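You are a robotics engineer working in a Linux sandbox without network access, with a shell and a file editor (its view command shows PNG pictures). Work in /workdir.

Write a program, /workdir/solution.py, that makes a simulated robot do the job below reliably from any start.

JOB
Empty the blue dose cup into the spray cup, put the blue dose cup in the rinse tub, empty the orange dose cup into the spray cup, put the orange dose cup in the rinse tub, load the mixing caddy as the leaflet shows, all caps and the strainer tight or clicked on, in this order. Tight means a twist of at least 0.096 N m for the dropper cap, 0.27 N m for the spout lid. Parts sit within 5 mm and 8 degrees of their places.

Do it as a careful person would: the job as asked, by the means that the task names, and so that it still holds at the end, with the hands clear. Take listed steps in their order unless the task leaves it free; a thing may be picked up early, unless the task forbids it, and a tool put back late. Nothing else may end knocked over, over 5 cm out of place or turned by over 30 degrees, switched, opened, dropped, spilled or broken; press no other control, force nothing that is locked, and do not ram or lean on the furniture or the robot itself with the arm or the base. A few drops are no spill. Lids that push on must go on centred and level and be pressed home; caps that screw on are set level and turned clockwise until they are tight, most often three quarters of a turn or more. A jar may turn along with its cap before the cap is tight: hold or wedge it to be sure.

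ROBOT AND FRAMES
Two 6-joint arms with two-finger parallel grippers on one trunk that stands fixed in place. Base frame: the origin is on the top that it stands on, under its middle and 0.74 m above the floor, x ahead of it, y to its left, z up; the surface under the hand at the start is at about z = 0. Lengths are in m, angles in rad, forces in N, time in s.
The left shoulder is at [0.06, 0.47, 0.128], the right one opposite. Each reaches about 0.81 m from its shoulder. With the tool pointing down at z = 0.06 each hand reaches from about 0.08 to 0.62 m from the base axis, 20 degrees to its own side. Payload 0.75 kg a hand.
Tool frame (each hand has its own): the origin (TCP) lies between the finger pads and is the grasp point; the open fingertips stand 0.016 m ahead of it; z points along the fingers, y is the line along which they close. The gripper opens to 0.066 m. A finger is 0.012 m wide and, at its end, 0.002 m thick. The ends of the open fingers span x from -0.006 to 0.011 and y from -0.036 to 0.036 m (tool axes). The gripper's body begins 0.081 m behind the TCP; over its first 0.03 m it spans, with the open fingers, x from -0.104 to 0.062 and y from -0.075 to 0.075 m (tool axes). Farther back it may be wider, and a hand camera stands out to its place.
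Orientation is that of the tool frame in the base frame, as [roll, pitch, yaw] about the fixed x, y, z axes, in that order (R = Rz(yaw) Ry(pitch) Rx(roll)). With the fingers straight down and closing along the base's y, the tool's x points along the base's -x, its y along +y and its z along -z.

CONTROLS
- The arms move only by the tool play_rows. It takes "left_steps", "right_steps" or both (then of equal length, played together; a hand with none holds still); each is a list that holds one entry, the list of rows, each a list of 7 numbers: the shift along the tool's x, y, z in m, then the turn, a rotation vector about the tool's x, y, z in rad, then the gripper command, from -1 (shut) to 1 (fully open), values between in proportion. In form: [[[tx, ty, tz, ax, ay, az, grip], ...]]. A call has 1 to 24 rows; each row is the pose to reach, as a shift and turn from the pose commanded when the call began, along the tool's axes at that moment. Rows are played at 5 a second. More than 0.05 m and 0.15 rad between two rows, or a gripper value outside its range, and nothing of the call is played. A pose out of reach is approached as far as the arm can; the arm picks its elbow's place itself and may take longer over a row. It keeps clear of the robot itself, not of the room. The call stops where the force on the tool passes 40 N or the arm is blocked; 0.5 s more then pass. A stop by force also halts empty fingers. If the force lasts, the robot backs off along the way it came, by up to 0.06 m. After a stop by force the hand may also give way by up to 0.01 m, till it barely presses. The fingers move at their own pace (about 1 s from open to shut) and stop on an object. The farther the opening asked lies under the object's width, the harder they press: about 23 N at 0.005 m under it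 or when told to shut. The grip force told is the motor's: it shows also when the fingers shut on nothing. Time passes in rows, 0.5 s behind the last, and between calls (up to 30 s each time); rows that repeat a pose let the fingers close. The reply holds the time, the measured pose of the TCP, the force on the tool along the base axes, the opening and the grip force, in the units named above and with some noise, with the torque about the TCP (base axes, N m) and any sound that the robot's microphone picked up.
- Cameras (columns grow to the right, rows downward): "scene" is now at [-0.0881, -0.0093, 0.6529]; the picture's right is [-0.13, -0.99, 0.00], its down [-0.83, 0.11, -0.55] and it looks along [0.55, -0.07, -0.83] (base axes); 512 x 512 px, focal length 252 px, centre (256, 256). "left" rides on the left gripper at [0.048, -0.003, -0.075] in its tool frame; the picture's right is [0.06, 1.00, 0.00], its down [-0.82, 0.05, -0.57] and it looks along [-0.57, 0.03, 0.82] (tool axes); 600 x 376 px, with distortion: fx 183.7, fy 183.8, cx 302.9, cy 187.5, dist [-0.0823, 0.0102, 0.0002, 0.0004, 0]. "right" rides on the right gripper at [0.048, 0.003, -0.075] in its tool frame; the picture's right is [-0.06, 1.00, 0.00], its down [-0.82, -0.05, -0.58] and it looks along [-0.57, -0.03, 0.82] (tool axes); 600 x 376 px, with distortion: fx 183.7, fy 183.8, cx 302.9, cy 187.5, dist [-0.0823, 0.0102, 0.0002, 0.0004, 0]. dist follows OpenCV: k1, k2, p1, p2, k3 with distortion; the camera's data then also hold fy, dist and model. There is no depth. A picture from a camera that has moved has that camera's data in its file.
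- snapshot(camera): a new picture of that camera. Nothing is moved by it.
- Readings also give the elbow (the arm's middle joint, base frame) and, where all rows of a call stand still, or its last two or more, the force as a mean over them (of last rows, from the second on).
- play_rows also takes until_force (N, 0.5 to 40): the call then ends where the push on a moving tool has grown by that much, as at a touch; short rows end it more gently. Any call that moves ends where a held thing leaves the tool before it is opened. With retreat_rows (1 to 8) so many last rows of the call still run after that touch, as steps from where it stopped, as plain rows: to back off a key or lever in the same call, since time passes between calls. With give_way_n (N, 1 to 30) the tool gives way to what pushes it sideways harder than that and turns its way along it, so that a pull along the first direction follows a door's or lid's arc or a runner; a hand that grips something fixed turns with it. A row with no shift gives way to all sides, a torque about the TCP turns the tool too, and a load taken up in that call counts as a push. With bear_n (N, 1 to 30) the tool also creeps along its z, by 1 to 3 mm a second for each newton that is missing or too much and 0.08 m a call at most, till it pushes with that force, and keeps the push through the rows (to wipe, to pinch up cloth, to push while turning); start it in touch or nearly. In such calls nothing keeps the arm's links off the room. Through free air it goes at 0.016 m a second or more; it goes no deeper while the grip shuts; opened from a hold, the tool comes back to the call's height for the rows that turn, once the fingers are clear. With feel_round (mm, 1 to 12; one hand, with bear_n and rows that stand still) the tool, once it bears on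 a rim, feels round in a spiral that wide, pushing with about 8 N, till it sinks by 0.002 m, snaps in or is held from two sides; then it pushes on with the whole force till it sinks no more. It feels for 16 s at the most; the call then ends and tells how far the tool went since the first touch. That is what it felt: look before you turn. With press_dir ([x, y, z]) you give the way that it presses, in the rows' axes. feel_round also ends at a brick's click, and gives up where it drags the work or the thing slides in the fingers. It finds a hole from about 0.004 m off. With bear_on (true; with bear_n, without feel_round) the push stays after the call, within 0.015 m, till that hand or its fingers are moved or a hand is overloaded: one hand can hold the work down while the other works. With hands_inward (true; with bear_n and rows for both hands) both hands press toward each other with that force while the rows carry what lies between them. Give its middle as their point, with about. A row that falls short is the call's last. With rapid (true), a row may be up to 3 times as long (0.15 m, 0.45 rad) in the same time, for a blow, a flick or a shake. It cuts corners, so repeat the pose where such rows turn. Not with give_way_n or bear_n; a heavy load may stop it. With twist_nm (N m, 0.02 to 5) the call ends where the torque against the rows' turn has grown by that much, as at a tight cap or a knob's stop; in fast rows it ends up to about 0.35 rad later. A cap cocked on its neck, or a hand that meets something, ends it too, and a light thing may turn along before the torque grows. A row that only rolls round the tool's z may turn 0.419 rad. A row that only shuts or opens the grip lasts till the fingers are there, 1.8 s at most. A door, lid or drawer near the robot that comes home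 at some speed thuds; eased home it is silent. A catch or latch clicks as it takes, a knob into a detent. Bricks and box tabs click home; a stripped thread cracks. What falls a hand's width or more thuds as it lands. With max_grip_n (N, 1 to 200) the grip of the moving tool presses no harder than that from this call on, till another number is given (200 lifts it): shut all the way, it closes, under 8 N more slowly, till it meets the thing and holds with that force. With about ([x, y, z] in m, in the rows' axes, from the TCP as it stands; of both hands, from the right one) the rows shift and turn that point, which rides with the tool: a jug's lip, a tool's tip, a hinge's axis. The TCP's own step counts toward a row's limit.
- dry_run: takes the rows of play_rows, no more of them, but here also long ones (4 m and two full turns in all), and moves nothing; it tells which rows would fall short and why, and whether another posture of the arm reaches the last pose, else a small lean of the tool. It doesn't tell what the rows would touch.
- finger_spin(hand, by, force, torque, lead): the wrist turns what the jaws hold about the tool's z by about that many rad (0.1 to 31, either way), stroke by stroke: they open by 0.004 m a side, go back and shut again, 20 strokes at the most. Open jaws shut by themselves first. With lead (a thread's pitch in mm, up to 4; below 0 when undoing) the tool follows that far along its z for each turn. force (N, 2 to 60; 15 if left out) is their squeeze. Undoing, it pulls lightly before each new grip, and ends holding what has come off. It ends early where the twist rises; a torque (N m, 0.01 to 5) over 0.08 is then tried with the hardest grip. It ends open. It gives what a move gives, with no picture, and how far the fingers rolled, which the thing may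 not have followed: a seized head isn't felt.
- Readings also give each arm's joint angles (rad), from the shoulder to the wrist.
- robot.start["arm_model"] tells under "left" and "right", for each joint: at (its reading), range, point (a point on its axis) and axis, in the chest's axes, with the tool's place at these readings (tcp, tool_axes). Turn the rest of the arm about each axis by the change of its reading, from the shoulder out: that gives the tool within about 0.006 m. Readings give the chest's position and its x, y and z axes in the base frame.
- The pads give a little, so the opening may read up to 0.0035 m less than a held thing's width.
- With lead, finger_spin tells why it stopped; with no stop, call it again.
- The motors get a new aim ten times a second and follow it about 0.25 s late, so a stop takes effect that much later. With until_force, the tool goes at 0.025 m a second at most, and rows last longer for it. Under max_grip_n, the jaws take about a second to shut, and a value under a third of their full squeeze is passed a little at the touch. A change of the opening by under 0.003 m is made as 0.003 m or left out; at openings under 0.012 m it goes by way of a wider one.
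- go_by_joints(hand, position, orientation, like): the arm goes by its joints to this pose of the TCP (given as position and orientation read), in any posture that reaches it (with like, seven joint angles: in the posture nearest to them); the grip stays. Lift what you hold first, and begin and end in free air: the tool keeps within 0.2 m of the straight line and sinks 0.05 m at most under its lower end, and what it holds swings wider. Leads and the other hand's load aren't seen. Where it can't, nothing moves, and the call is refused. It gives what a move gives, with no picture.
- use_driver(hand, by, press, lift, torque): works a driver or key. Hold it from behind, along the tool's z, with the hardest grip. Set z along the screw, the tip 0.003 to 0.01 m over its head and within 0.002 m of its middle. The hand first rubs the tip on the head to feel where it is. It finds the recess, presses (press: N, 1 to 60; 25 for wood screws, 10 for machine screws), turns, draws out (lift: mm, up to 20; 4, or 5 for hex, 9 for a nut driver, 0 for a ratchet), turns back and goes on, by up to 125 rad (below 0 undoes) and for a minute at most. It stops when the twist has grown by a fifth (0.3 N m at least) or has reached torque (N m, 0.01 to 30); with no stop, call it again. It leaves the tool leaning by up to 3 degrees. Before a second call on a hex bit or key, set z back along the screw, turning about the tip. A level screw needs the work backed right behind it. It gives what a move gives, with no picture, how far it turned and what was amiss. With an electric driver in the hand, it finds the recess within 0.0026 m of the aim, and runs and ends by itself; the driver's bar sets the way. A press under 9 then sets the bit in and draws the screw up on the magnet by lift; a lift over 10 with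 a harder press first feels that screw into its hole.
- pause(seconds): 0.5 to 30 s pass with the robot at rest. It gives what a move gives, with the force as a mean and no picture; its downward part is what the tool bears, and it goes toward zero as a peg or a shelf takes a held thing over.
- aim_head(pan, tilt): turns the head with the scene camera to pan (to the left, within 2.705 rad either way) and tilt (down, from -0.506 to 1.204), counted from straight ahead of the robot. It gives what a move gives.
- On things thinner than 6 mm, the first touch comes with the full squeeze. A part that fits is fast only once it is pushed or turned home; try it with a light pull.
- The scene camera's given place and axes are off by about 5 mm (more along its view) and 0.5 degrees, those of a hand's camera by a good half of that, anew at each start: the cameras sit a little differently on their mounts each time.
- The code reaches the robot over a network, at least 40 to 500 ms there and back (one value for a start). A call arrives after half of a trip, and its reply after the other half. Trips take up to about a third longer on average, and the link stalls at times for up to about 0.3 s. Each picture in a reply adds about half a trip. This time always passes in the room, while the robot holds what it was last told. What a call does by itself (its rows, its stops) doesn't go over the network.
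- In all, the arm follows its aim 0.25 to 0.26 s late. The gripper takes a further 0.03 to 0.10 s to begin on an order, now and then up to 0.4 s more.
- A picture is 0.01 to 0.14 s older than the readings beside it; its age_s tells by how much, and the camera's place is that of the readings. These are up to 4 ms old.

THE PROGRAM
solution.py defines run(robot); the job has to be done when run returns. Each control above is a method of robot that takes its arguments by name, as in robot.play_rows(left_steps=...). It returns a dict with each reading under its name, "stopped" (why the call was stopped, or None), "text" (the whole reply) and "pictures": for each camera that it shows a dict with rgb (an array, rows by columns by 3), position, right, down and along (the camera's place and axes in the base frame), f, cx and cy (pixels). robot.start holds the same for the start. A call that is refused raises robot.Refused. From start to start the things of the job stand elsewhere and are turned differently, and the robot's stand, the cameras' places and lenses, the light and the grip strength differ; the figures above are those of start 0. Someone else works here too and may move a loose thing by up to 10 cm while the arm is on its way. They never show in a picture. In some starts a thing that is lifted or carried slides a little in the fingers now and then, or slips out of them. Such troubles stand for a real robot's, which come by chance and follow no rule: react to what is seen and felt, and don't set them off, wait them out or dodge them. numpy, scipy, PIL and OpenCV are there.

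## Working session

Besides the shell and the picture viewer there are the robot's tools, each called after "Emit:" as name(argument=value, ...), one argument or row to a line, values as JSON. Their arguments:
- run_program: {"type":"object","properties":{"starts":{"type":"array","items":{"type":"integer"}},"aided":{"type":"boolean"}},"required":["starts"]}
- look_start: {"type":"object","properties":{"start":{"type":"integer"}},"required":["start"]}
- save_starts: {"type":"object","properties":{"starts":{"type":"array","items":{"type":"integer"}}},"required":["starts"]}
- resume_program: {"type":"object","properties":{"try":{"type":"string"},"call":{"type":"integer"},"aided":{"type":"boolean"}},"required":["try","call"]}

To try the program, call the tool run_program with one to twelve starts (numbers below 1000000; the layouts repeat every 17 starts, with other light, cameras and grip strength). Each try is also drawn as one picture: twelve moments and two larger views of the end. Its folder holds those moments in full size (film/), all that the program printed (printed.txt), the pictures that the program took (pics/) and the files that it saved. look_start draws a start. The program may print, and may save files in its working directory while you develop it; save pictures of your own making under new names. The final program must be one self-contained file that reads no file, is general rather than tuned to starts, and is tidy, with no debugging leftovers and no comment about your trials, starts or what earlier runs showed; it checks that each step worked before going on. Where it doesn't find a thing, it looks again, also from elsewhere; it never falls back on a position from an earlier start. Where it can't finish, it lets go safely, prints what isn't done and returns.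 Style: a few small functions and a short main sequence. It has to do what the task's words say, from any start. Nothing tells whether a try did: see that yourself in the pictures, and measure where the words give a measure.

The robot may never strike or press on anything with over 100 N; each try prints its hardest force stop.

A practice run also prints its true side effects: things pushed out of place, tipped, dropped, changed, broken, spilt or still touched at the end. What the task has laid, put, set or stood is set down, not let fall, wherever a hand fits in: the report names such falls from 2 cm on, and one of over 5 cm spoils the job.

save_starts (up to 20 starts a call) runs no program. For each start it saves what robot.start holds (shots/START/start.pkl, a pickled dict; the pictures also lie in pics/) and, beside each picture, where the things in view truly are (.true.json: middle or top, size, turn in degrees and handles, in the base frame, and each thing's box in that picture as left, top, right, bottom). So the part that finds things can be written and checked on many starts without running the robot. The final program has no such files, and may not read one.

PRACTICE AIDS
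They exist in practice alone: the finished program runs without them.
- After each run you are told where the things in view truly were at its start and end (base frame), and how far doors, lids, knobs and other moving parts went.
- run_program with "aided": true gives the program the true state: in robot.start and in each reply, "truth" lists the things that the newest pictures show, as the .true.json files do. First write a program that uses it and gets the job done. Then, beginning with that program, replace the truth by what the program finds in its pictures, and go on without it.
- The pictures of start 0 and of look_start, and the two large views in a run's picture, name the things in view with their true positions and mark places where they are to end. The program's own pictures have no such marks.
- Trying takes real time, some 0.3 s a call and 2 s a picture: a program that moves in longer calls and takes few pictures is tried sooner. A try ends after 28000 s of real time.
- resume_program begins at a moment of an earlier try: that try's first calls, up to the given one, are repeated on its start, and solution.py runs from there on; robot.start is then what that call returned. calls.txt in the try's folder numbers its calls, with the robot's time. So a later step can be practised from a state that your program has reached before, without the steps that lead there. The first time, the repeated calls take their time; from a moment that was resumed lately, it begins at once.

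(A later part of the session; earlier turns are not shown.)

```bash
cd /workdir; cat src/p7_handling.py
```

```text
# ---------------------------------------------------------------- choosing grips and places

PAD_MIDDLE = 2.5 * MM
AZIMUTHS = turn(Z, np.arange(0, 360, 10) * DEG)


@dataclass(eq=False)
class Grip:
    """The tool's pose on a round thing, the width between the fingers there, and how wide they open and how hard they press."""
    pose: np.ndarray
    width: float
    opening: float
    force: float
    cost: float


def grips(name, height, depth, leans, force=200, cost=0.0, slack=14):
    """Grips across a thing at a height in mm, which lies at a depth ahead of the TCP; the first lean on its axis is the best."""
    shape = SHAPES[name]
    width = 2 * np.interp(height * MM, shape.z, shape.r)
    return [Grip(shift(z=height * MM) @ turn(Y, np.pi + lean * DEG) @ shift(-PAD_MIDDLE * min(abs(lean) / 30, 1), 0, -depth * MM),
                 width, min(width + slack * MM, OPENING), force, cost + abs(lean - leans[0]) / 40) for lean in leans]


def end_grips(name, depth):
    """Grips on both ends of a thing that lies."""
    length = SHAPES[name].height
    return [Grip(shift(z=length / 2) @ turn(X, side * np.pi / 2) @ shift(-PAD_MIDDLE, 0, -depth * MM), length, length + 0.012, 200, 2)
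            for side in (1, -1)]


def cap_grips(name, height):
    return (grips(name, height - 8, 8, (0, 12, -12)) + grips(name, height - 6.5, 10, (30, -30, 45, -45, 60, -60), cost=1)
            + grips(name, height / 2, 10, (135, -135), cost=1) + end_grips(name, 8))


def bottle_grips(name, waist):
    return (grips(name, SHAPES[name].height / MM - 8, 8, (0, 15, -15, 30, -30))
            + grips(name, waist, 2, (50, -50, 65, -65, 40, -40), cost=1.5)
            + grips(name, 0.8 * waist, 8, (70, -70, 90, -90, 115, -115), cost=2, slack=10)
            + grips(name, 0.5 * waist, 8, (70, -70, 90, -90, 115, -115), cost=2.5, slack=10))


GRIPS = {
    **{state + name: bottle_grips(state + name, waist) for name, waist in zip(BOTTLES, (92, 72, 58)) for state in ("", "capped ")},
    **{name: cap_grips(name, 19) for name in DROPPER_CAPS},
    **{name: grips(name, 29, 6, (40, 30, -40, -30, -55, 15, 0), force=7) for name in DOSE_CUPS},
    "spray cup": grips("spray cup", 68, 4, (0, 15, -15, 30, -30, 45, -45), force=14),
    "capped spray cup": grips("capped spray cup", 99, 10, (0, 12, -12, 25, -25, 40, -40)),
    "spout lid": grips("spout lid", 28, 11, (0, 12, -12, 25, -25)),
    "strainer": grips("strainer", 18.5, 12, (45, -45, 55, -55, 35, -35, 0, 80, -80, 100, -100, 135, -135), slack=11) + end_grips("strainer", 12),
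    "dust cap": cap_grips("dust cap", 28),
}


@dataclass
class Seat:
    """Where a thing belongs: a pose on another thing, or on the table, and how far it goes in after the first touch."""
    base: Thing
    offset: np.ndarray
    depth: float = 0.0

    @property
    def pose(self):
        return self.base.pose @ self.offset if self.base else self.offset

    def moved(self, step):
        return Seat(self.base, self.offset @ step, self.depth)

    def miss(self, thing):
        """Where a thing's foot is, seen from the seat."""
        return (inverse(self.pose) @ thing.pose)[:3, 3]

    def holds(self, thing):
        miss = self.miss(thing)
        return (norm(miss[:2]) < (4 if self.depth else 15) * MM and -9 * MM < miss[Z] < 3.5 * MM
                and tilt_of(inverse(self.pose) @ thing.pose) < 6 * DEG and not thing.holder)


@contextmanager
def imagined(thing, seat):
    """Has a thing on a seat for the time being."""
    kept = thing.anchor, thing.holder, thing.base
    thing.anchor, thing.holder, thing.base = seat.offset @ inverse(thing.local_pose) @ thing.anchor, None, seat.base
    yield
    thing.anchor, thing.holder, thing.base = kept


def posture_cost(q):
    """Low where the joints are far from their limits and the wrist is not wound up; high at the limits, endless beyond."""
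    spare = limit_room(q)
    cost = 0.25 * q[..., 3] ** 2 + 0.06 * q[..., 5] ** 2 + 2 * np.maximum(0.45 - spare, 0) + 6 * (spare < 0)
    return np.where(spare > -0.03, cost, np.inf)


def tightness_cost(gaps):
    return np.where(gaps > 0.5 * MM, 0.4 / np.maximum(gaps / MM, 0.5) ** 0.5, np.inf)


def holding_costs(world, arm, thing, seat, hold, opening):
    """For each azimuth of a hold, how awkward it is to have a thing on a seat, to back off from it and to lift it."""
    tools = seat.pose @ AZIMUTHS @ hold
    q = arm.joints_to(np.array([tools, tools @ shift(z=-0.05), shift(z=0.02 + seat.depth) @ tools]))
    costs = posture_cost(q[0]) + np.where(limit_room(q[1:]).min(0) > -0.05, 0, np.inf)
    lever = norm(seat.pose[:2, 2] * (hold[2, 3] - thing.shape.height / 2))
    costs += np.where((tilt_of(tools) > 100 * DEG) & (lever < 0.04), 8 * tools[:, 2, 1] ** 2, np.inf)
    fine = np.isfinite(costs)
    if fine.any():
        costs[fine] += tightness_cost((room(world, arm, q[:, fine], opening, without=[thing]) - [[0], [4 * MM], [2 * MM]]).min(0))
    return costs + world.whims() + world.whims(len(costs)) / 2


def grip_costs(world, thing, seat):
    """How awkward it is to hold a thing on a seat, for each arm, grip and azimuth."""
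    return np.array([[holding_costs(world, arm, thing, seat, grip.pose, grip.opening) + grip.cost / 2
                      for grip in GRIPS[thing.name]] for arm in world.arms])


@dataclass
class Hold:
    """An arm with a grip at one azimuth of a thing, or at several in the order of a clockwise turn."""
    arm: Arm
    grip: Grip
    poses: np.ndarray
    slant: float = 0.0


def standoff(distance, slant):
    """The tool drawn back from a thing, straight or at a slant along the gap between the fingers."""
    return shift(distance * np.sin(slant), 0, -distance * np.cos(slant))


def taking_costs(world, thing):
    """How awkward it is, for each arm and grip, to take a thing from where it is; if it is held, only that grip is to be had."""
    if thing.holder:
        return np.array([[0 if arm is thing.holder and grip is arm.grip else np.inf for grip in GRIPS[thing.name]] for arm in world.arms])
    return grip_costs(world, thing, Seat(None, thing.pose)).min(-1)


def choose_hold(world, thing, later_costs):
    """The best hold on a thing where it is, given what each arm and grip will cost later on; None if there is none."""
    costs = grip_costs(world, thing, Seat(None, thing.pose)) + later_costs[..., None]
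    if np.isfinite(costs.min()):
        arm, number, azimuth = np.unravel_index(costs.argmin(), costs.shape)
        grip = GRIPS[thing.name][number]
        return Hold(world.arms[arm], grip, AZIMUTHS[azimuth] @ grip.pose)
    return None


def free_seats(world, thing, near):
    """Resting poses on the bare table and the boards, with room around them, those near a place first."""
    spots = grid(np.arange(0.13, 0.45, 0.02), np.arange(-0.34, 0.35, 0.02), [0])
    floors = world.floor_under(spots[:, None] + (thing.shape.radius + 0.012) * circle(12))
    spots = spots[(np.ptp(floors, axis=1) == 0) & (floors[:, 0] < 0.01)]
    gaps = clearance(spots[:, None] + UP * 0.025 + thing.shape.radius * circle(12), [
        body for body in world.bodies([thing]) if body[0].height > 0.01]).min(1)
    spots = spots[np.argsort(norm(spots[:, :2] - near) - 6 * gaps)[:np.sum(gaps > 0.015)]]
    for _ in range(6):
        if len(spots):
            yield Seat(None, world.resting(thing, spots[:1], False)[0])
            spots = spots[norm(spots - spots[0]) > 0.06]


def stopover_seats(world, thing):
    """Free seats near the middle; a thing that does not stand may also be laid down, with any heading."""
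    seats = list(free_seats(world, thing, (0.27, np.clip(thing.middle[Y], -0.1, 0.1))))
    lying = [Seat(None, world.resting(thing, np.array([[*seat.pose[:2, 3], heading]]), True)[0])
             for seat in seats[:3] for heading in np.arange(0, 360, 90) * DEG]
    return seats * (thing.name != "strainer") + lying * bool(lies(thing.pose) or thing.name == "strainer")


def stopover(world, thing, final_costs):
    """A seat to which a thing can be brought and from which it can be gripped so as to go on, with each grip's cost there."""
    seats, first_costs = stopover_seats(world, thing), taking_costs(world, thing)
    costs = [grip_costs(world, thing, seat).min(-1) for seat in seats]
    totals = [(first_costs + cost).min() + min((cost + final_costs).min(), 50) + tilt_of(seat.pose) for seat, cost in zip(seats, costs)]
    if not np.isfinite(min(totals, default=np.inf)):
        raise Trouble(f"neither hand can take the {thing.name} anywhere")
    return seats[np.argmin(totals)], costs[np.argmin(totals)]


def turned_seat(world, arm, thing, seat):
    """The seat, spun about its axis so that the arm gets the held thing there best."""
    hold = inverse(thing.local_pose)
    costs = holding_costs(world, arm, thing, seat, hold, arm.grip.opening)
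    if not np.isfinite(costs.min()):
        raise Trouble(f"the {arm.name} arm cannot bring the {thing.name} to its place")
    return seat.moved(AZIMUTHS[np.argmin(costs + 0.15 * effort(arm.q, arm.joints_to(seat.pose @ AZIMUTHS @ hold)))])


# ---------------------------------------------------------------- picking and placing

def confirm(cell, arm, thing, *around):
    """Looks from where the hand is and makes sure that a thing, and others if in view, are where they were believed to be."""
    before, shares = thing.middle, cell.look(arm, thing, *around)
    for seen in (thing, *around):
        if max(shares.get(part, part not in thing.stack()) for part in seen.stack()) < FOUND_SHARE or norm(thing.middle - before) > 0.015:
            seen.doubted = True
            raise Trouble(f"the {seen.name} is not where it was")


def approach(cell, thing, hold):
    """Brings the open fingers round a thing, looking on the way."""
    arm = hold.arm
    arm.opening = hold.grip.opening
    travel(cell.world, arm, arm.joints_to(thing.pose @ hold.poses @ standoff(0.05, hold.slant)))
    confirm(cell, arm, thing)
    arm.settle(thing.pose @ hold.poses @ standoff(0.026, hold.slant), 1.5 * MM)
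    confirm(cell, arm, thing)
    arm.settle(thing.pose @ hold.poses, 0.8 * MM)


def squeeze(arm, thing, grip):
    arm.set_fingers(0, grip.force)
    if not -6 * MM < arm.width - grip.width < 3 * MM:
        raise Trouble(f"the fingers did not get the {thing.name}")


def pick(cell, thing, hold):
    """Grips a thing, which centres it between the fingers, and lifts it."""
    arm, grip = hold.arm, hold.grip
    approach(cell, thing, hold)
    error = gap(arm.tool, thing.pose @ hold.poses) * (1, 0, 1, 0, 1, 0)
    squeeze(arm, thing, grip)
    thing.put(arm.tool @ nudge(error) @ inverse(hold.poses), np.array([1.5 * MM, 0.5 * MM, 1.5 * MM, 1.5 * DEG, 3 * DEG, 1.5 * DEG]), arm)
    arm.grip = grip
    arm.glide(shift(z=0.02) @ arm.tool)
    confirm(cell, arm, thing)


def tool_for(thing, seat, height):
    """The tool's pose at which the held thing is at a height over its seat."""
    return shift(z=height) @ seat.pose @ inverse(thing.local_pose)


def lower(thing, seat):
    """Lowers a held thing step by step; false if it meets something before it is on its seat."""
    arm = thing.holder
    arm.settle(tool_for(thing, seat, seat.depth + 2.5 * MM), 0.6 * MM if seat.depth else 1.5 * MM, thing.local_pose[:3, 3])
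    for height in [*np.arange(seat.depth - 5 * MM, MM, -9 * MM), -2 * MM]:
        arm.glide(tool_for(thing, seat, height), 0.004, free=False)
        if (thing.pose[2, 3] - seat.pose[2, 3]) > max(height, 0) + 3 * MM:
            return False
    return True


def set_down(cell, thing, seat):
    """Carries a held thing over a seat, lines it up, with the other hand's camera if it has to fit, and lowers it."""
    world, arm, helper, postures = cell.world, thing.holder, thing.holder.partner, []
    seat, around = turned_seat(world, arm, thing, seat), [seat.base] if seat.base else []
    travel(world, arm, arm.joints_to(tool_for(thing, seat, seat.depth + 0.02)))
    for attempt in range(7):
        confirm(cell, arm, thing, *around)
        if seat.depth:
            arm.settle(tool_for(thing, seat, seat.depth + 6 * MM), MM, thing.local_pose[:3, 3])
            if attempt < 2:
                with suppress(Trouble):
                    cell.aim(helper, seat.pose[:3, 3] + UP * seat.depth, 0.07 + thing.shape.reach, postures)
                    postures.append(helper.q)
            cell.look(helper if postures else arm)
        arrived = lower(thing, seat.moved(shift(*(attempt > 1) * MM * circle(5)[attempt % 5])))
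        for base in around:
            base.jostle()
        if arrived:
            return
        arm.glide(tool_for(thing, seat, seat.depth + 6 * MM))
    raise Trouble(f"the {thing.name} does not go onto its place")


def back_off(arm, opening, slant=0):
    """Takes the strain out of the arm, opens the fingers and draws them away."""
    arm.follow([arm.q], free=False)
    arm.set_fingers(opening)
    arm.glide(arm.tool @ standoff(0.04, slant), 0.01)


def let_go(cell, thing, base=None):
    arm = thing.holder
    thing.put(thing.pose, spread(1.2 * MM, 2 * MM, 2 * DEG, 2 * DEG), base=base)
    if thing.rides:
        thing.put(base.pose @ shift(z=thing.local_pose[Z, 3]), spread(0.4 * MM, 2 * MM, DEG, 0), base=base)
        base.jostle()
    back_off(arm, arm.grip.opening)
    confirm(cell, arm, thing)
    cell.rest()


def take_for(cell, thing, later_costs):
    """Gets a thing into a hand, with a grip that suits what is to come; sets it down and grips anew if need be."""
    world = cell.world
    for _ in range(4):
        costs = later_costs()
        if not thing.holder:
            pick(cell, thing, choose_hold(world, thing, costs) or choose_hold(world, thing, stopover(world, thing, costs)[1]))
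        if np.isfinite(taking_costs(world, thing) + costs).any():
            return
        set_down(cell, thing, stopover(world, thing, costs)[0])
        let_go(cell, thing)
    raise Trouble(f"no grip on the {thing.name} suits")


def put(cell, thing, seat):
    """Brings a thing to a seat, unless it is there already."""
    if not seat.holds(thing):
        take_for(cell, thing, lambda: grip_costs(cell.world, thing, seat).min(-1))
        set_down(cell, thing, seat)
        let_go(cell, thing, seat.base)
    if not seat.holds(thing):
        raise Trouble(f"the {thing.name} does not sit right")


def make_room(cell, thing, cost):
    """Moves a thing to a free seat if what is to be done with it costs much, and much less there."""
    world, cost_here = cell.world, cost()
    if cost_here < 6:
        return
    best, taking = (cost_here - 2, None), taking_costs(world, thing)
    for seat in free_seats(world, thing, (0.25, 0)):
        with imagined(thing, seat):
            total = cost() + (taking + grip_costs(world, thing, seat).min(-1)).min() / 4
        if total < best[0]:
            best = total, seat
    if best[1]:
        put(cell, thing, best[1])


# ---------------------------------------------------------------- pouring

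POUR_TILTS = np.arange(0, 126, 12.5) * DEG


def pouring_tools(dose, cup, hold, heading, side):
    """The tool's poses as a dose cup tips, toward a heading and over a side of its rim, into the cup's mouth."""
    mouth = carry(cup.pose, UP[None] * cup.shape.height)[0] + UP * cup.shape.radius * np.sin(tilt_of(cup.pose)) / 2
    heights = 14 * MM + 36 * MM * np.maximum(np.cos(POUR_TILTS), 0) ** 2
    lips = (shift(*mouth) @ turn(Z, heading))[..., None, :, :] @ shift(-6 * MM, 0, heights) @ turn(Y, POUR_TILTS)
    return lips @ (shift(-dose.shape.radius, 0, -dose.shape.height) @ turn(Z, side) @ hold)[..., None, :, :]


def plan_pour(world, arm, dose, cup, hold, width):
    """The cost, heading and side of the best pour with a hold; the liquid runs out between the fingers."""
    closing = np.arctan2(hold[1, 1], hold[0, 1])
    heading, side = grid(np.arange(0, 360, 15) * DEG, np.array([60, 90, 120, -60, -90, -120]) * DEG - closing).T
    q = arm.joints_to(pouring_tools(dose, cup, hold, heading, side))
    costs = posture_cost(q).max(-1) + np.where(np.abs(np.diff(q, axis=1)).max((1, 2)) < 0.6, 0, np.inf) + np.cos(side + closing) ** 2
    plans = [(np.inf, None, None)]
    for best in np.argsort(costs)[:min(np.isfinite(costs).sum(), 20)]:
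        spare = room(world, arm, q[best], width, (dose, inverse(hold))).min()
        if spare > 2 * MM:
            plans.append((costs[best] + 6 * (spare < 4.5 * MM), heading[best], side[best]))
        if spare > 4.5 * MM:
            break
    return min(plans, key=lambda plan: plan[0])


def pouring_costs(world, dose, cup):
    return np.array([[plan_pour(world, arm, dose, cup, grip.pose, grip.width)[0] for grip in GRIPS[dose.name]] for arm in world.arms])


def pour(cell, dose, cup):
    """Tips a held dose cup over the cup, looking while it is still too upright to run, and lets it drain."""
    world, arm = cell.world, dose.holder
    cost, *way = plan_pour(world, arm, dose, cup, inverse(dose.local_pose), arm.width)
    if not np.isfinite(cost):
        raise Trouble(f"the {dose.name} cannot be tipped over the {cup.name}")

    def path():
        return arm.joints_to(pouring_tools(dose, cup, inverse(dose.local_pose), *way))

    travel(world, arm, arm.joints_to(shift(z=0.012) @ arm.tool_at(path()[0])))
    confirm(cell, arm, dose, cup)
    arm.go(path()[:4], 0.015)
    confirm(cell, arm, dose, cup)
    arm.settle(arm.tool_at(path()[3]), 2 * MM)
    arm.go(path()[4:], 0.008)
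    cell.robot.pause(seconds=5)
    world.belief.loosen(cup.slot[6:], (4 * MM) ** 2)
    confirm(cell, arm, dose)
    tilt = tilt_of(dose.pose)
    arm.go(path()[::-1], 0.02)
    if tilt < 105 * DEG:
        raise Trouble(f"the {dose.name} did not tip far enough")


def empty(cell, dose, cup, next_seat):
    """Empties a dose cup into the cup, if possible with a grip that also gets it to its next seat."""
    world = cell.world

    def costs():
        return pouring_costs(world, dose, cup) + np.minimum(grip_costs(world, dose, next_seat).min(-1), 10)

    if not dose.holder:
        make_room(cell, cup, lambda: costs().min())
    take_for(cell, dose, costs)
    pour(cell, dose, cup)
```

```bash
cd /workdir; cat src/p4_world.py
```

```text
# ---------------------------------------------------------------- what is believed about robot and things

class Belief:
    """Mean and covariance of all unknown errors."""

    def __init__(self):
        self.mean, self.covariance = np.zeros(0), np.zeros((0, 0))

    def add(self, spreads):
        slot = np.arange(len(spreads)) + len(self.mean)
        self.mean, self.covariance = np.pad(self.mean, (0, len(slot))), np.pad(self.covariance, (0, len(slot)))
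        self.loosen(slot, np.diag(np.square(spreads)))
        return slot

    def fade(self, slot, share):
        self.mean[slot] *= share
        self.covariance[slot] *= share
        self.covariance[:, slot] *= share

    def loosen(self, slot, covariance):
        self.covariance[np.ix_(slot, slot)] += covariance

    def saved(self):
        return self.mean.copy(), self.covariance.copy()

    def restore(self, saved):
        self.mean, self.covariance = saved[0].copy(), saved[1].copy()

    def twists(self, slot, pose_for):
        """How a pose that depends on a slot's errors moves with each error, in the base frame."""
        poses = pose_for(self.mean[slot] + 1e-6 * np.eye(len(slot) + 1, len(slot)))
        twists = np.zeros((6, len(self.mean)))
        twists[:, slot] = adjoint(poses[-1]) @ gap(poses[-1], poses[:-1]).T / 1e-6
        return twists


def spread(across, height, tilt, yaw):
    return np.array([across, across, height, tilt, tilt, yaw])


MISSED_SHARE, FOUND_SHARE, WELL_FOUND_SHARE = 0.25, 0.4, 0.8
SLIDE_SPREAD = np.array([3 * MM, MM, 5 * MM, 1.5 * DEG, 8 * DEG, 1.5 * DEG])


class Head:
    """The scene camera."""

    def __init__(self, belief):
        self.belief, self.name, self.gain = belief, "scene", np.ones(3, np.float32)
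        self.slot = belief.add(spread(5 * MM, 8 * MM, 0.5 * DEG, 0.5 * DEG))

    def setting(self, told_pose):
        return told_pose

    def camera_at(self, told_pose, errors=None):
        return told_pose @ nudge(self.belief.mean[self.slot] if errors is None else errors)

    def forget_posture(self):
        """The head stays as it is."""


class ArmModel:
    """Where an arm truly is at given joint readings."""

    BASE, OFFSETS, SAG, REST, MOUNT = (slice(i, i + 6) for i in range(0, 30, 6))
    REST_SPREAD = spread(0.5 * MM, 0.5 * MM, 0.002, 0.002)

    def __init__(self, belief, name, mount):
        self.belief, self.name, self.gain = belief, name, np.ones(3, np.float32)
        self.slot = belief.add(np.r_[spread(5 * MM, 4 * MM, 0.005, 0.005), [0.03] * 6, [0.008] * 6,
                                     self.REST_SPREAD, spread(3 * MM, 3 * MM, 0.006, 0.006)])
        self.told_shoulder, self.mount = shift(*SHOULDERS[name]), mount
        self.q, self.seen_at, self.width = np.zeros(6), np.zeros(6), OPENING

    def setting(self, told_pose):
        return joints_for(inverse(self.told_shoulder) @ told_pose @ inverse(self.mount))

    def links_at(self, q, errors=None):
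        errors = self.belief.mean[self.slot] if errors is None else errors
        shoulder = self.told_shoulder @ nudge(errors[..., self.BASE])
        q = q + errors[..., self.OFFSETS] + errors[..., self.SAG] * gravity_loads(q)
        elbow, _, tool = link_poses(q)
        return shoulder @ turn(Z, q[..., 0]) @ turn(Y, q[..., 1]), shoulder @ elbow, displaced(shoulder @ tool, errors[..., self.REST])

    def tool_at(self, q, errors=None):
        return self.links_at(q, errors)[2]

    def camera_at(self, q, errors=None):
        errors = self.belief.mean[self.slot] if errors is None else errors
        return self.tool_at(q, errors) @ self.mount @ nudge(errors[..., self.MOUNT])

    def joints_to(self, tool):
        """The readings at which the tool truly has a pose."""
        errors = self.belief.mean[self.slot]
        q = joints_for(inverse(self.told_shoulder @ nudge(errors[self.BASE])) @ displaced(tool, -errors[self.REST]))
        q = q - errors[self.OFFSETS]
        return q - errors[self.SAG] * gravity_loads(q)

    @property
    def tool(self):
        return self.tool_at(self.q)

    def twists(self):
        return self.belief.twists(self.slot, lambda errors: self.tool_at(self.q, errors))

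    def bodies(self, q=None, width=None):
        """Shapes and poses of fingers, hand and links."""
        upper_arm, forearm, tool = self.links_at(self.q if q is None else q)
        half = (self.width if width is None else width) / 2
        return ([(shape, tool @ shift(y=sign * half)) for sign, shape in FINGERS] + [(shape, tool) for shape in HAND_BLOCKS]
                + [(FOREARM_BLOCK, forearm), (UPPER_ARM_BLOCK, upper_arm)])

    def forget_posture(self):
        """What the model left unexplained in one posture holds less in another."""
        share = np.exp(-0.03 - norm((self.q - self.seen_at)[:5]) / 0.7)
        self.belief.fade(self.slot[self.REST], share)
        self.belief.loosen(self.slot[self.REST], np.diag((1 - share ** 2) * self.REST_SPREAD ** 2))
        self.seen_at = self.q


class Thing:
    """A shape with its pose, kept in the frame of what carries it: the hand that holds it or the thing that it sits in."""

    def __init__(self, belief, name):
        self.belief, self.name = belief, name
        self.slot = belief.add(np.r_[np.zeros(6), 4 * MM])
        self.anchor, self.holder, self.base, self.known, self.doubted = np.eye(4), None, None, False, False
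        self.turned = 0.0

    @property
    def shape(self):
        return SHAPES[self.name]

    @property
    def frame(self):
        return self.holder.tool if self.holder else self.base.pose if self.base else np.eye(4)

    @property
    def local_pose(self):
        return self.anchor @ nudge(self.belief.mean[self.slot[:6]])

    @property
    def pose(self):
        return self.frame @ self.local_pose

    @property
    def middle(self):
        return carry(self.pose, self.shape.middle[None])[0]

    def saved(self):
        return self.anchor, self.base, self.known, self.belief.saved()

    def restore(self, saved):
        self.anchor, self.base, self.known = saved[:3]
        self.belief.restore(saved[3])

    @property
    def rides(self):
        """Whether it sits on another part, and so on that part's axis."""
        return bool(self.base) and self.base.name not in FLATS

    def stack(self):
        """The thing and the parts that it sits on."""
        return [self] + (self.base.stack() if self.rides else [])

    def put(self, pose, spreads, holder=None, base=None):
        self.holder, self.base, self.known = holder, base, True
        self.anchor = inverse(self.frame) @ pose
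        self.belief.fade(self.slot[:6], 0)
        self.loosen(spreads)

    def loosen(self, spreads):
        """Adds doubt along and about the room's axes, at the thing's middle; if held, the tool's axes, at the TCP."""
        steps = adjoint(inverse(self.pose) @ (self.frame if self.holder else shift(*self.middle))) * spreads
        steps[5] *= self.name in FLATS
        self.belief.loosen(self.slot[:6], steps @ steps.T)

    def jostle(self):
        """A thing that was touched may have shifted and tilted, and so may what it sits in."""
        self.loosen(spread(MM, 0, 0, 0.3 * DEG) if self.name in FLATS else
                    spread(0.1 * MM, 0.7 * MM, 0.1 * DEG, 0) if self.rides else spread(0.7 * MM, 0.5 * MM, 0.8 * DEG, 0))
        if self.base:
            self.base.jostle()

    def twists(self):
        """How its pose, and the level of a liquid in it, move with each error."""
        twists, carrier = np.zeros((7, len(self.belief.mean))), self.holder or self.base
        if carrier:
            twists[:6] = carrier.twists()[:6]
        twists[:6, self.slot[:6]], twists[6, self.slot[6]] = adjoint(self.pose), 1
        return twists

    def placed(self, outline):
        """Outline points in the base frame, with a liquid's surface level."""
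        pose, points = self.pose, outline["point"].copy()
        rise = self.belief.mean[self.slot[6]] - points[:, :2] @ pose[2, :2] / max(pose[2, 2], 0.5)
        points[:, 2] += outline["liquid"] * rise
        return carry(pose, points)


class World:
    """All things, and the ways to correct and find them in pictures."""

    def __init__(self, belief, arms):
        self.belief, self.arms, self.head = belief, arms, Head(belief)
        self.unseen_height, self.whim, self.random = 0.17, 0.0, np.random.default_rng(0)
        self.things = {name: Thing(belief, name) for name in (*FLATS, *PARTS)}

    def __getitem__(self, name):
        return self.things[name]

    def known(self, names=None):
        return [thing for name, thing in self.things.items() if thing.known and (names is None or name in names)]

    def load_of(self, arm):
        return next((thing for thing in self.known() if thing.holder is arm), None)

    def whims(self, *shape):
        """Random extra costs, so that what has failed is not tried again in just the same way."""
        return self.whim * self.random.random(shape)

    def bodies(self, without=()):
        return FIXTURES + [(thing.shape, thing.pose) for thing in self.known() if thing not in without]

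    def view(self, camera, picture):
        bodies = [body for arm in self.arms for body in arm.bodies()[:len(FINGERS) if arm is camera else None]]
        return View(camera, picture, bodies)

    def visible_outline(self, view, thing):
        pose = thing.pose
        outline = thing.shape.outline(carry(inverse(pose), view.eye[None])[0])
        pixels, inside = view.project(carry(pose, outline["point"]))
        spacing = np.clip(view.focal[0] * thing.shape.reach / norm(thing.middle - view.eye) / 15, 0.7, 3)
        outline = outline[inside][np.unique((pixels[inside] / spacing).round() @ (1, 2000), return_index=True)[1]]
        outline = outline[~hidden(view.eye, carry(pose, outline["point"]), [(thing.shape, pose)], -0.5 * MM)]
        return outline[~hidden(view.eye, thing.placed(outline), view.robot_bodies + self.bodies([thing]), 1.5 * MM)]

    def measure(self, view, thing, outline, camera_twists, zoom, blur):
        """Finds the edges near a thing's outline, and how they would move with its pose against the camera."""
        points, rotation = thing.placed(outline), thing.pose[:3, :3]
        pixels = view.project(points)[0]
        slopes = np.stack([view.project(points + 1e-5 * axis)[0] - pixels for axis in np.eye(3)], -1) / 1e-5
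        tangents, outward = ((slopes @ (outline[field] @ rotation.T)[..., None])[..., 0] for field in ("tangent", "outward"))
        normals = unit(tangents)[:, ::-1] * (1, -1)
        normals *= np.where((normals * outward).sum(-1, keepdims=True) < 0, -1, 1)
        pulls = (normals[:, None] @ slopes)[:, 0]
        rows = np.c_[pulls, np.cross(points, pulls), outline["liquid"] * (pulls @ rotation[:, 2])]
        twists = thing.twists() - np.pad(camera_twists, ((0, 1), (0, 0)))
        frame = np.pad(adjoint(shift(*thing.middle)), (0, 1))
        floor = frame @ np.diag(np.r_[spread(blur, blur, *[0.1 * MM / thing.shape.reach + 2 * blur] * 2), 0] ** 2) @ frame.T
        doubt = np.sqrt(np.abs(((rows @ (twists @ self.belief.covariance @ twists.T + floor)) * rows).sum(-1)))
        reach = np.maximum(np.minimum(1.5 + 2.5 * doubt, 28) * zoom, 2)
        return Sighting(rows, twists, floor, reach, *find_edges(view, outline, pixels, normals, reach))

    def rough_fit(self, view, things, slot):
        """The errors in a slot, drawn from the belief, that make things resemble a picture best."""
        random, covariance = np.random.default_rng(0), self.belief.covariance[np.ix_(slot, slot)]
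        twists = {thing: (thing.twists()[:6] - view.twists())[:, slot] for thing in things}
        leaders = np.zeros((30, len(slot)))
        for scatter in (1, 0.4, 0.2, 0.1):
            draws = leaders + scatter * random.multivariate_normal(0 * leaders[0], covariance, (22, len(leaders)), check_valid="ignore")
            draws = draws.reshape(-1, len(slot))
            ratings = sum(resemblance(view, thing.shape, nudge(draws @ twist.T) @ thing.pose) for thing, twist in twists.items())
            leaders = draws[np.argsort(-ratings)[np.arange(30) // 3]]
        return self.belief.mean[slot] + leaders[0]

    def correct(self, view, things, keep_robot=False, vague_slot=None):
        """Fits the belief to the outlines of things in a picture; gives for each the share that was found."""
        belief, prior, zoom, settled = self.belief, self.belief.mean.copy(), 1.0, 0
        view.refresh()
        if vague_slot is not None:
            belief.mean[vague_slot], zoom = self.rough_fit(view, things, vague_slot), 0.4
            view.refresh()
        camera_twists, blur = (0 * view.twists(), 1.2 * MM) if keep_robot else (view.twists(), 0.15 * MM)
        for round_number in range(12):
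            if round_number % 2 == 0:
                outlines = {thing: self.visible_outline(view, thing) for thing in things}
            sightings = {thing: self.measure(view, thing, outline, camera_twists, zoom, blur)
                         for thing, outline in outlines.items() if len(outline) >= 10}
            if not sightings:
                belief.mean = prior
                return {}
            start = belief.mean.copy()
            for sharpness in (0.4, 1, 1):
                parts = [sighting.evidence(belief.mean - start, start - prior, sharpness) for sighting in sightings.values()]
                information, pull = (sum(part) for part in zip(*parts))
                covariance = np.linalg.solve(np.eye(len(prior)) + belief.covariance @ information, belief.covariance)
                belief.mean = prior + covariance @ pull
            view.refresh()
            zoom *= 0.62
            settled += all(sighting.reach.max() <= 2 for sighting in sightings.values())
            if settled == 2:
                break
        belief.covariance = (covariance + covariance.T) / 2
        return {thing: sighting.found_share() for thing, sighting in sightings.items() if len(sighting.offsets) >= 16}

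    def follow_up(self, thing, view):
        """Tries whether a thing that a picture does not bear out well has shifted a little; gives the share found."""
        belief, before = self.belief, self.belief.saved()
        share = self.correct(view, [thing]).get(thing, 0)
        kept, needed = belief.saved() if share >= FOUND_SHARE else before, max(share + 0.12, 0.55)
        stack = thing.stack()
        for vague_slot in None, np.concatenate([part.slot[:6] for part in stack]):
            belief.restore(before)
            self.unsettle(thing)
            better = self.correct(view, stack, vague_slot=vague_slot).get(thing, 0)
            if better > needed:
                share, kept, needed = better, belief.saved(), better + 0.03
        belief.restore(kept)
        view.refresh()
        return share

    def unsettle(self, thing):
        """Adds as much doubt as a thing can have shifted; a cap moves mostly with its jar."""
        if thing.holder:
            thing.loosen(SLIDE_SPREAD)
        elif not thing.base:
            thing.loosen(self.resting_spread(thing, 4 * MM))
        elif thing.rides:
            thing.loosen(spread(0.3 * MM, 2 * MM, 0.7 * DEG, 0))
            self.unsettle(thing.base)
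        else:
            thing.loosen(spread(3 * MM, 2 * MM, 3 * DEG, 0))

    def floor_under(self, points, without=()):
        """Height of what a thing would stand on at these places."""
        floor = np.zeros(points.shape[:-1])
        for flat in self.known(FLOOR_HEIGHTS):
            if flat not in without:
                local = carry(inverse(flat.pose), points)[..., :2]
                floor = np.maximum(floor, FLOOR_HEIGHTS[flat.name] * (np.abs(local) < flat.shape.corners[0, 2, :2]).all(-1))
        return floor

    def resting(self, thing, spots, lying):
        """Poses of a thing that stands or lies with its middle over spots, given as x, y and heading."""
        poses = shift(spots[:, 0], spots[:, 1]) @ turn(Z, spots[:, 2])
        if thing.name in FLATS:
            return poses
        poses = poses @ turn(Y, lying * thing.shape.lying_tilt) @ shift(*-thing.shape.middle)
        poses[:, 2, 3] += self.floor_under(spots) + (thing.shape.lying_height if lying else thing.shape.height / 2)
        return poses

    def rate(self, thing, poses, views):
        """How well the pictures that should show it agree with a thing at each pose."""
        shape, others = thing.shape, self.bodies([thing])
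        middles = carry(poses, UP[None] * shape.height if thing.name in FLATS else shape.opaque.middle[None])[:, 0]
        total, weights = np.zeros(len(poses)), np.zeros(len(poses))
        for view in views:
            seen = np.nonzero(view.project(middles)[1])[0]
            if thing.name not in FLATS:
                seen = seen[~hidden(view.eye, middles[seen], view.robot_bodies + others, 0)]
            if len(seen):
                weight = np.clip(view.focal[0] * shape.reach / norm(middles[seen] - view.eye) / 12, 0, 1)
                total[seen] += weight * resemblance(view, shape, poses[seen])
                weights[seen] += weight
        return total / (weights + 0.05 * len(views))

    def likely_spots(self, thing, views, low, high, lying):
        """Places between two corners where the pictures show one of the thing's colours and nothing else stands."""
        shape = thing.shape.opaque
        step = np.clip(shape.reach / 5, 3 * MM, 7 * MM)
        spots = grid(np.arange(low[0], high[0], step), np.arange(low[1], high[1], step), [0])
        middles = carry(self.resting(thing, spots, lying), shape.middle[None])[:, 0]
        hits, looks = np.zeros(len(spots)), np.zeros(len(spots))
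        for view in views:
            shades, inside = view.shades_at(middles)
            hits, looks = hits + colour_table()[shades, np.unique(shape.colours)[:, None]].max(0) * inside, looks + inside
        chosen = hits > 0.25 * looks
        if thing.name not in FLATS:
            chosen[chosen] = clearance(middles[chosen], self.bodies([thing])) > 0.6 * min(shape.radius, shape.height / 2)
        return spots[chosen]

    def search(self, thing, views, low=TABLE_LOW, high=TABLE_HIGH):
        """For each way to rest, the pose between two corners that resembles the pictures most, with its rating; the best first."""
        random, finds = np.random.default_rng(0), []
        for lying, headings in WAYS_TO_REST.get(thing.name, STANDING_OR_LYING):
            spots = self.likely_spots(thing, views, low, high, lying)
            spots = (spots[:, None] + np.outer(headings, UP)).reshape(-1, 3)
            if not len(spots):
                continue
            spots = spots[random.permutation(len(spots))[:20000]]
            for scatter in (1, 0.6, 0.3, 0):
                poses = self.resting(thing, spots, lying)
                ratings = self.rate(thing, poses, views)
                leaders = spots[np.argsort(-ratings)[:int(3 + 27 * scatter)]]
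                jitter = scatter * random.normal(size=(20, len(leaders), 3)) * (3 * MM, 3 * MM, 3 * MM / thing.shape.reach)
                spots = np.concatenate([leaders, (leaders + jitter).reshape(-1, 3)])
            finds.append((poses[ratings.argmax()], ratings.max() - 0.04 * lying))
        return sorted((find for find in finds if find[1] > 0.3), key=lambda find: -find[1])

    def locate(self, things, views, low=TABLE_LOW, high=TABLE_HIGH):
        """Finds things anew; the clearest takes its place first, and those who wanted the same place search again."""
        finds = {thing: self.search(thing, views, low, high) for thing in things}
        while any(finds.values()):
            thing = max((thing for thing in finds if finds[thing]), key=lambda thing: finds[thing][0][1])
            self.adopt(thing, finds.pop(thing)[0][0], views)
            for rival, found in finds.items():
                if found and clearance(carry(found[0][0], rival.shape.skin), [(thing.shape, thing.pose)]).min() < -2 * MM:
                    finds[rival] = self.search(rival, views, low, high)

    def reconsider(self, thing, views, reach):
        """Of a thing's believed pose, the one it was set down in and resting poses near by, takes the one that fits best."""
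        place, before = thing.middle[:2], thing.saved()
        finds = self.search(thing, views, np.maximum(place - reach, TABLE_LOW), np.minimum(place + reach, TABLE_HIGH))
        choices = [(pose, None) for pose, _ in finds] + [(thing.frame @ thing.anchor, thing.base)] * bool(thing.base)
        for pose, _ in finds:
            if tilt_of(pose) == 0 and self.at_edge(thing, pose):
                leans = shift(z=thing.shape.height / 2 + 4 * MM) @ turn(Z, np.arange(6) * 60 * DEG) @ turn(Y, 25 * DEG)
                choices += [(leaning, None) for leaning in pose @ leans @ shift(*-thing.shape.middle)]
        best, kept = thing.known and self.agreement(thing, views) + 0.04, before
        for pose, base in choices:
            if best > 0.85:
                break
            self.adopt(thing, pose, views, base)
            agreement = self.agreement(thing, views)
            if agreement > best:
                best, kept = agreement, thing.saved()
            thing.restore(before)
        thing.restore(kept)

    def adopt(self, thing, pose, views, base=None):
        """Takes a pose for a thing and fits it to the nearest pictures."""
        thing.put(pose, np.zeros(6), base=base)
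        self.unsettle(thing)
        for view in nearest_views(thing, views):
            self.correct(view, [thing], keep_robot=True)

    def agreement(self, thing, views):
        """The share of a thing's outline that the nearest pictures show."""
        before, shares = self.belief.saved(), []
        for view in nearest_views(thing, views):
            thing.loosen(spread(MM, MM, 0, 0))
            shares += self.correct(view, [thing], keep_robot=True).values()
            self.belief.restore(before)
        return np.mean(shares) if shares else FOUND_SHARE

    def at_edge(self, thing, pose):
        """Whether a part could touch floors of different heights."""
        return thing.name not in FLATS and np.ptp(self.floor_under(
            carry(pose, thing.shape.middle[None]) + circle(16) * (4 * MM + (thing.shape.reach if lies(pose) else thing.shape.radius))))

    def resting_spread(self, thing, across):
        """The doubt about a resting pose: little in height and tilt, unless it may lean on an edge."""
        shape, lying = thing.shape, lies(thing.pose)
        if thing.name in FLATS:
            return spread(across, 0.05 * MM, 0.0005, across / shape.reach)
        if self.at_edge(thing, thing.pose):
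            return spread(across, 3 * MM, min(6 * MM / shape.reach, 15 * DEG), across / shape.reach)
        return spread(across, (0.2 + 0.8 * lying) * MM, (0.2 + 2 * lying) * DEG, across / shape.reach)


def nearest_views(thing, views):
    return sorted(views, key=lambda view: norm(view.eye - thing.middle))[:8][::-1]


@dataclass
class Sighting:
    """The edges found near one thing's outline in one picture."""
    rows: np.ndarray
    twists: np.ndarray
    floor: np.ndarray
    reach: np.ndarray
    offsets: np.ndarray
    sureness: np.ndarray

    def evidence(self, since_search, before_search, sharpness):
        """Information matrix and vector; edges far from the present fit count little."""
        scale = self.reach / 4
        misfit = sharpness * (self.offsets - self.rows @ (self.twists @ since_search)) / scale
        weighted = self.rows.T * self.sureness / (1 + misfit ** 2) / scale ** 2
        information = weighted @ self.rows
        soften = np.linalg.inv(np.eye(7) + information @ self.floor)
        pull = weighted @ self.offsets + information @ self.twists @ before_search
        return self.twists.T @ soften @ information @ self.twists, self.twists.T @ soften @ pull

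    def found_share(self):
        return np.mean((np.abs(self.offsets) < 1) & (self.sureness > 0.08))


def clearance(points, bodies):
    """Distance from points to the nearest of the bodies, up to 4 cm."""
    flat = points.reshape(-1, 3)
    distance = np.full(len(flat), 0.04)
    for shape, pose in bodies:
        near = np.nonzero(norm(flat - (pose[:3, :3] @ shape.middle + pose[:3, 3])) < shape.reach + 0.04)[0]
        distance[near] = np.minimum(distance[near], shape.distance(carry(inverse(pose), flat[near])))
    return distance.reshape(points.shape[:-1])
```

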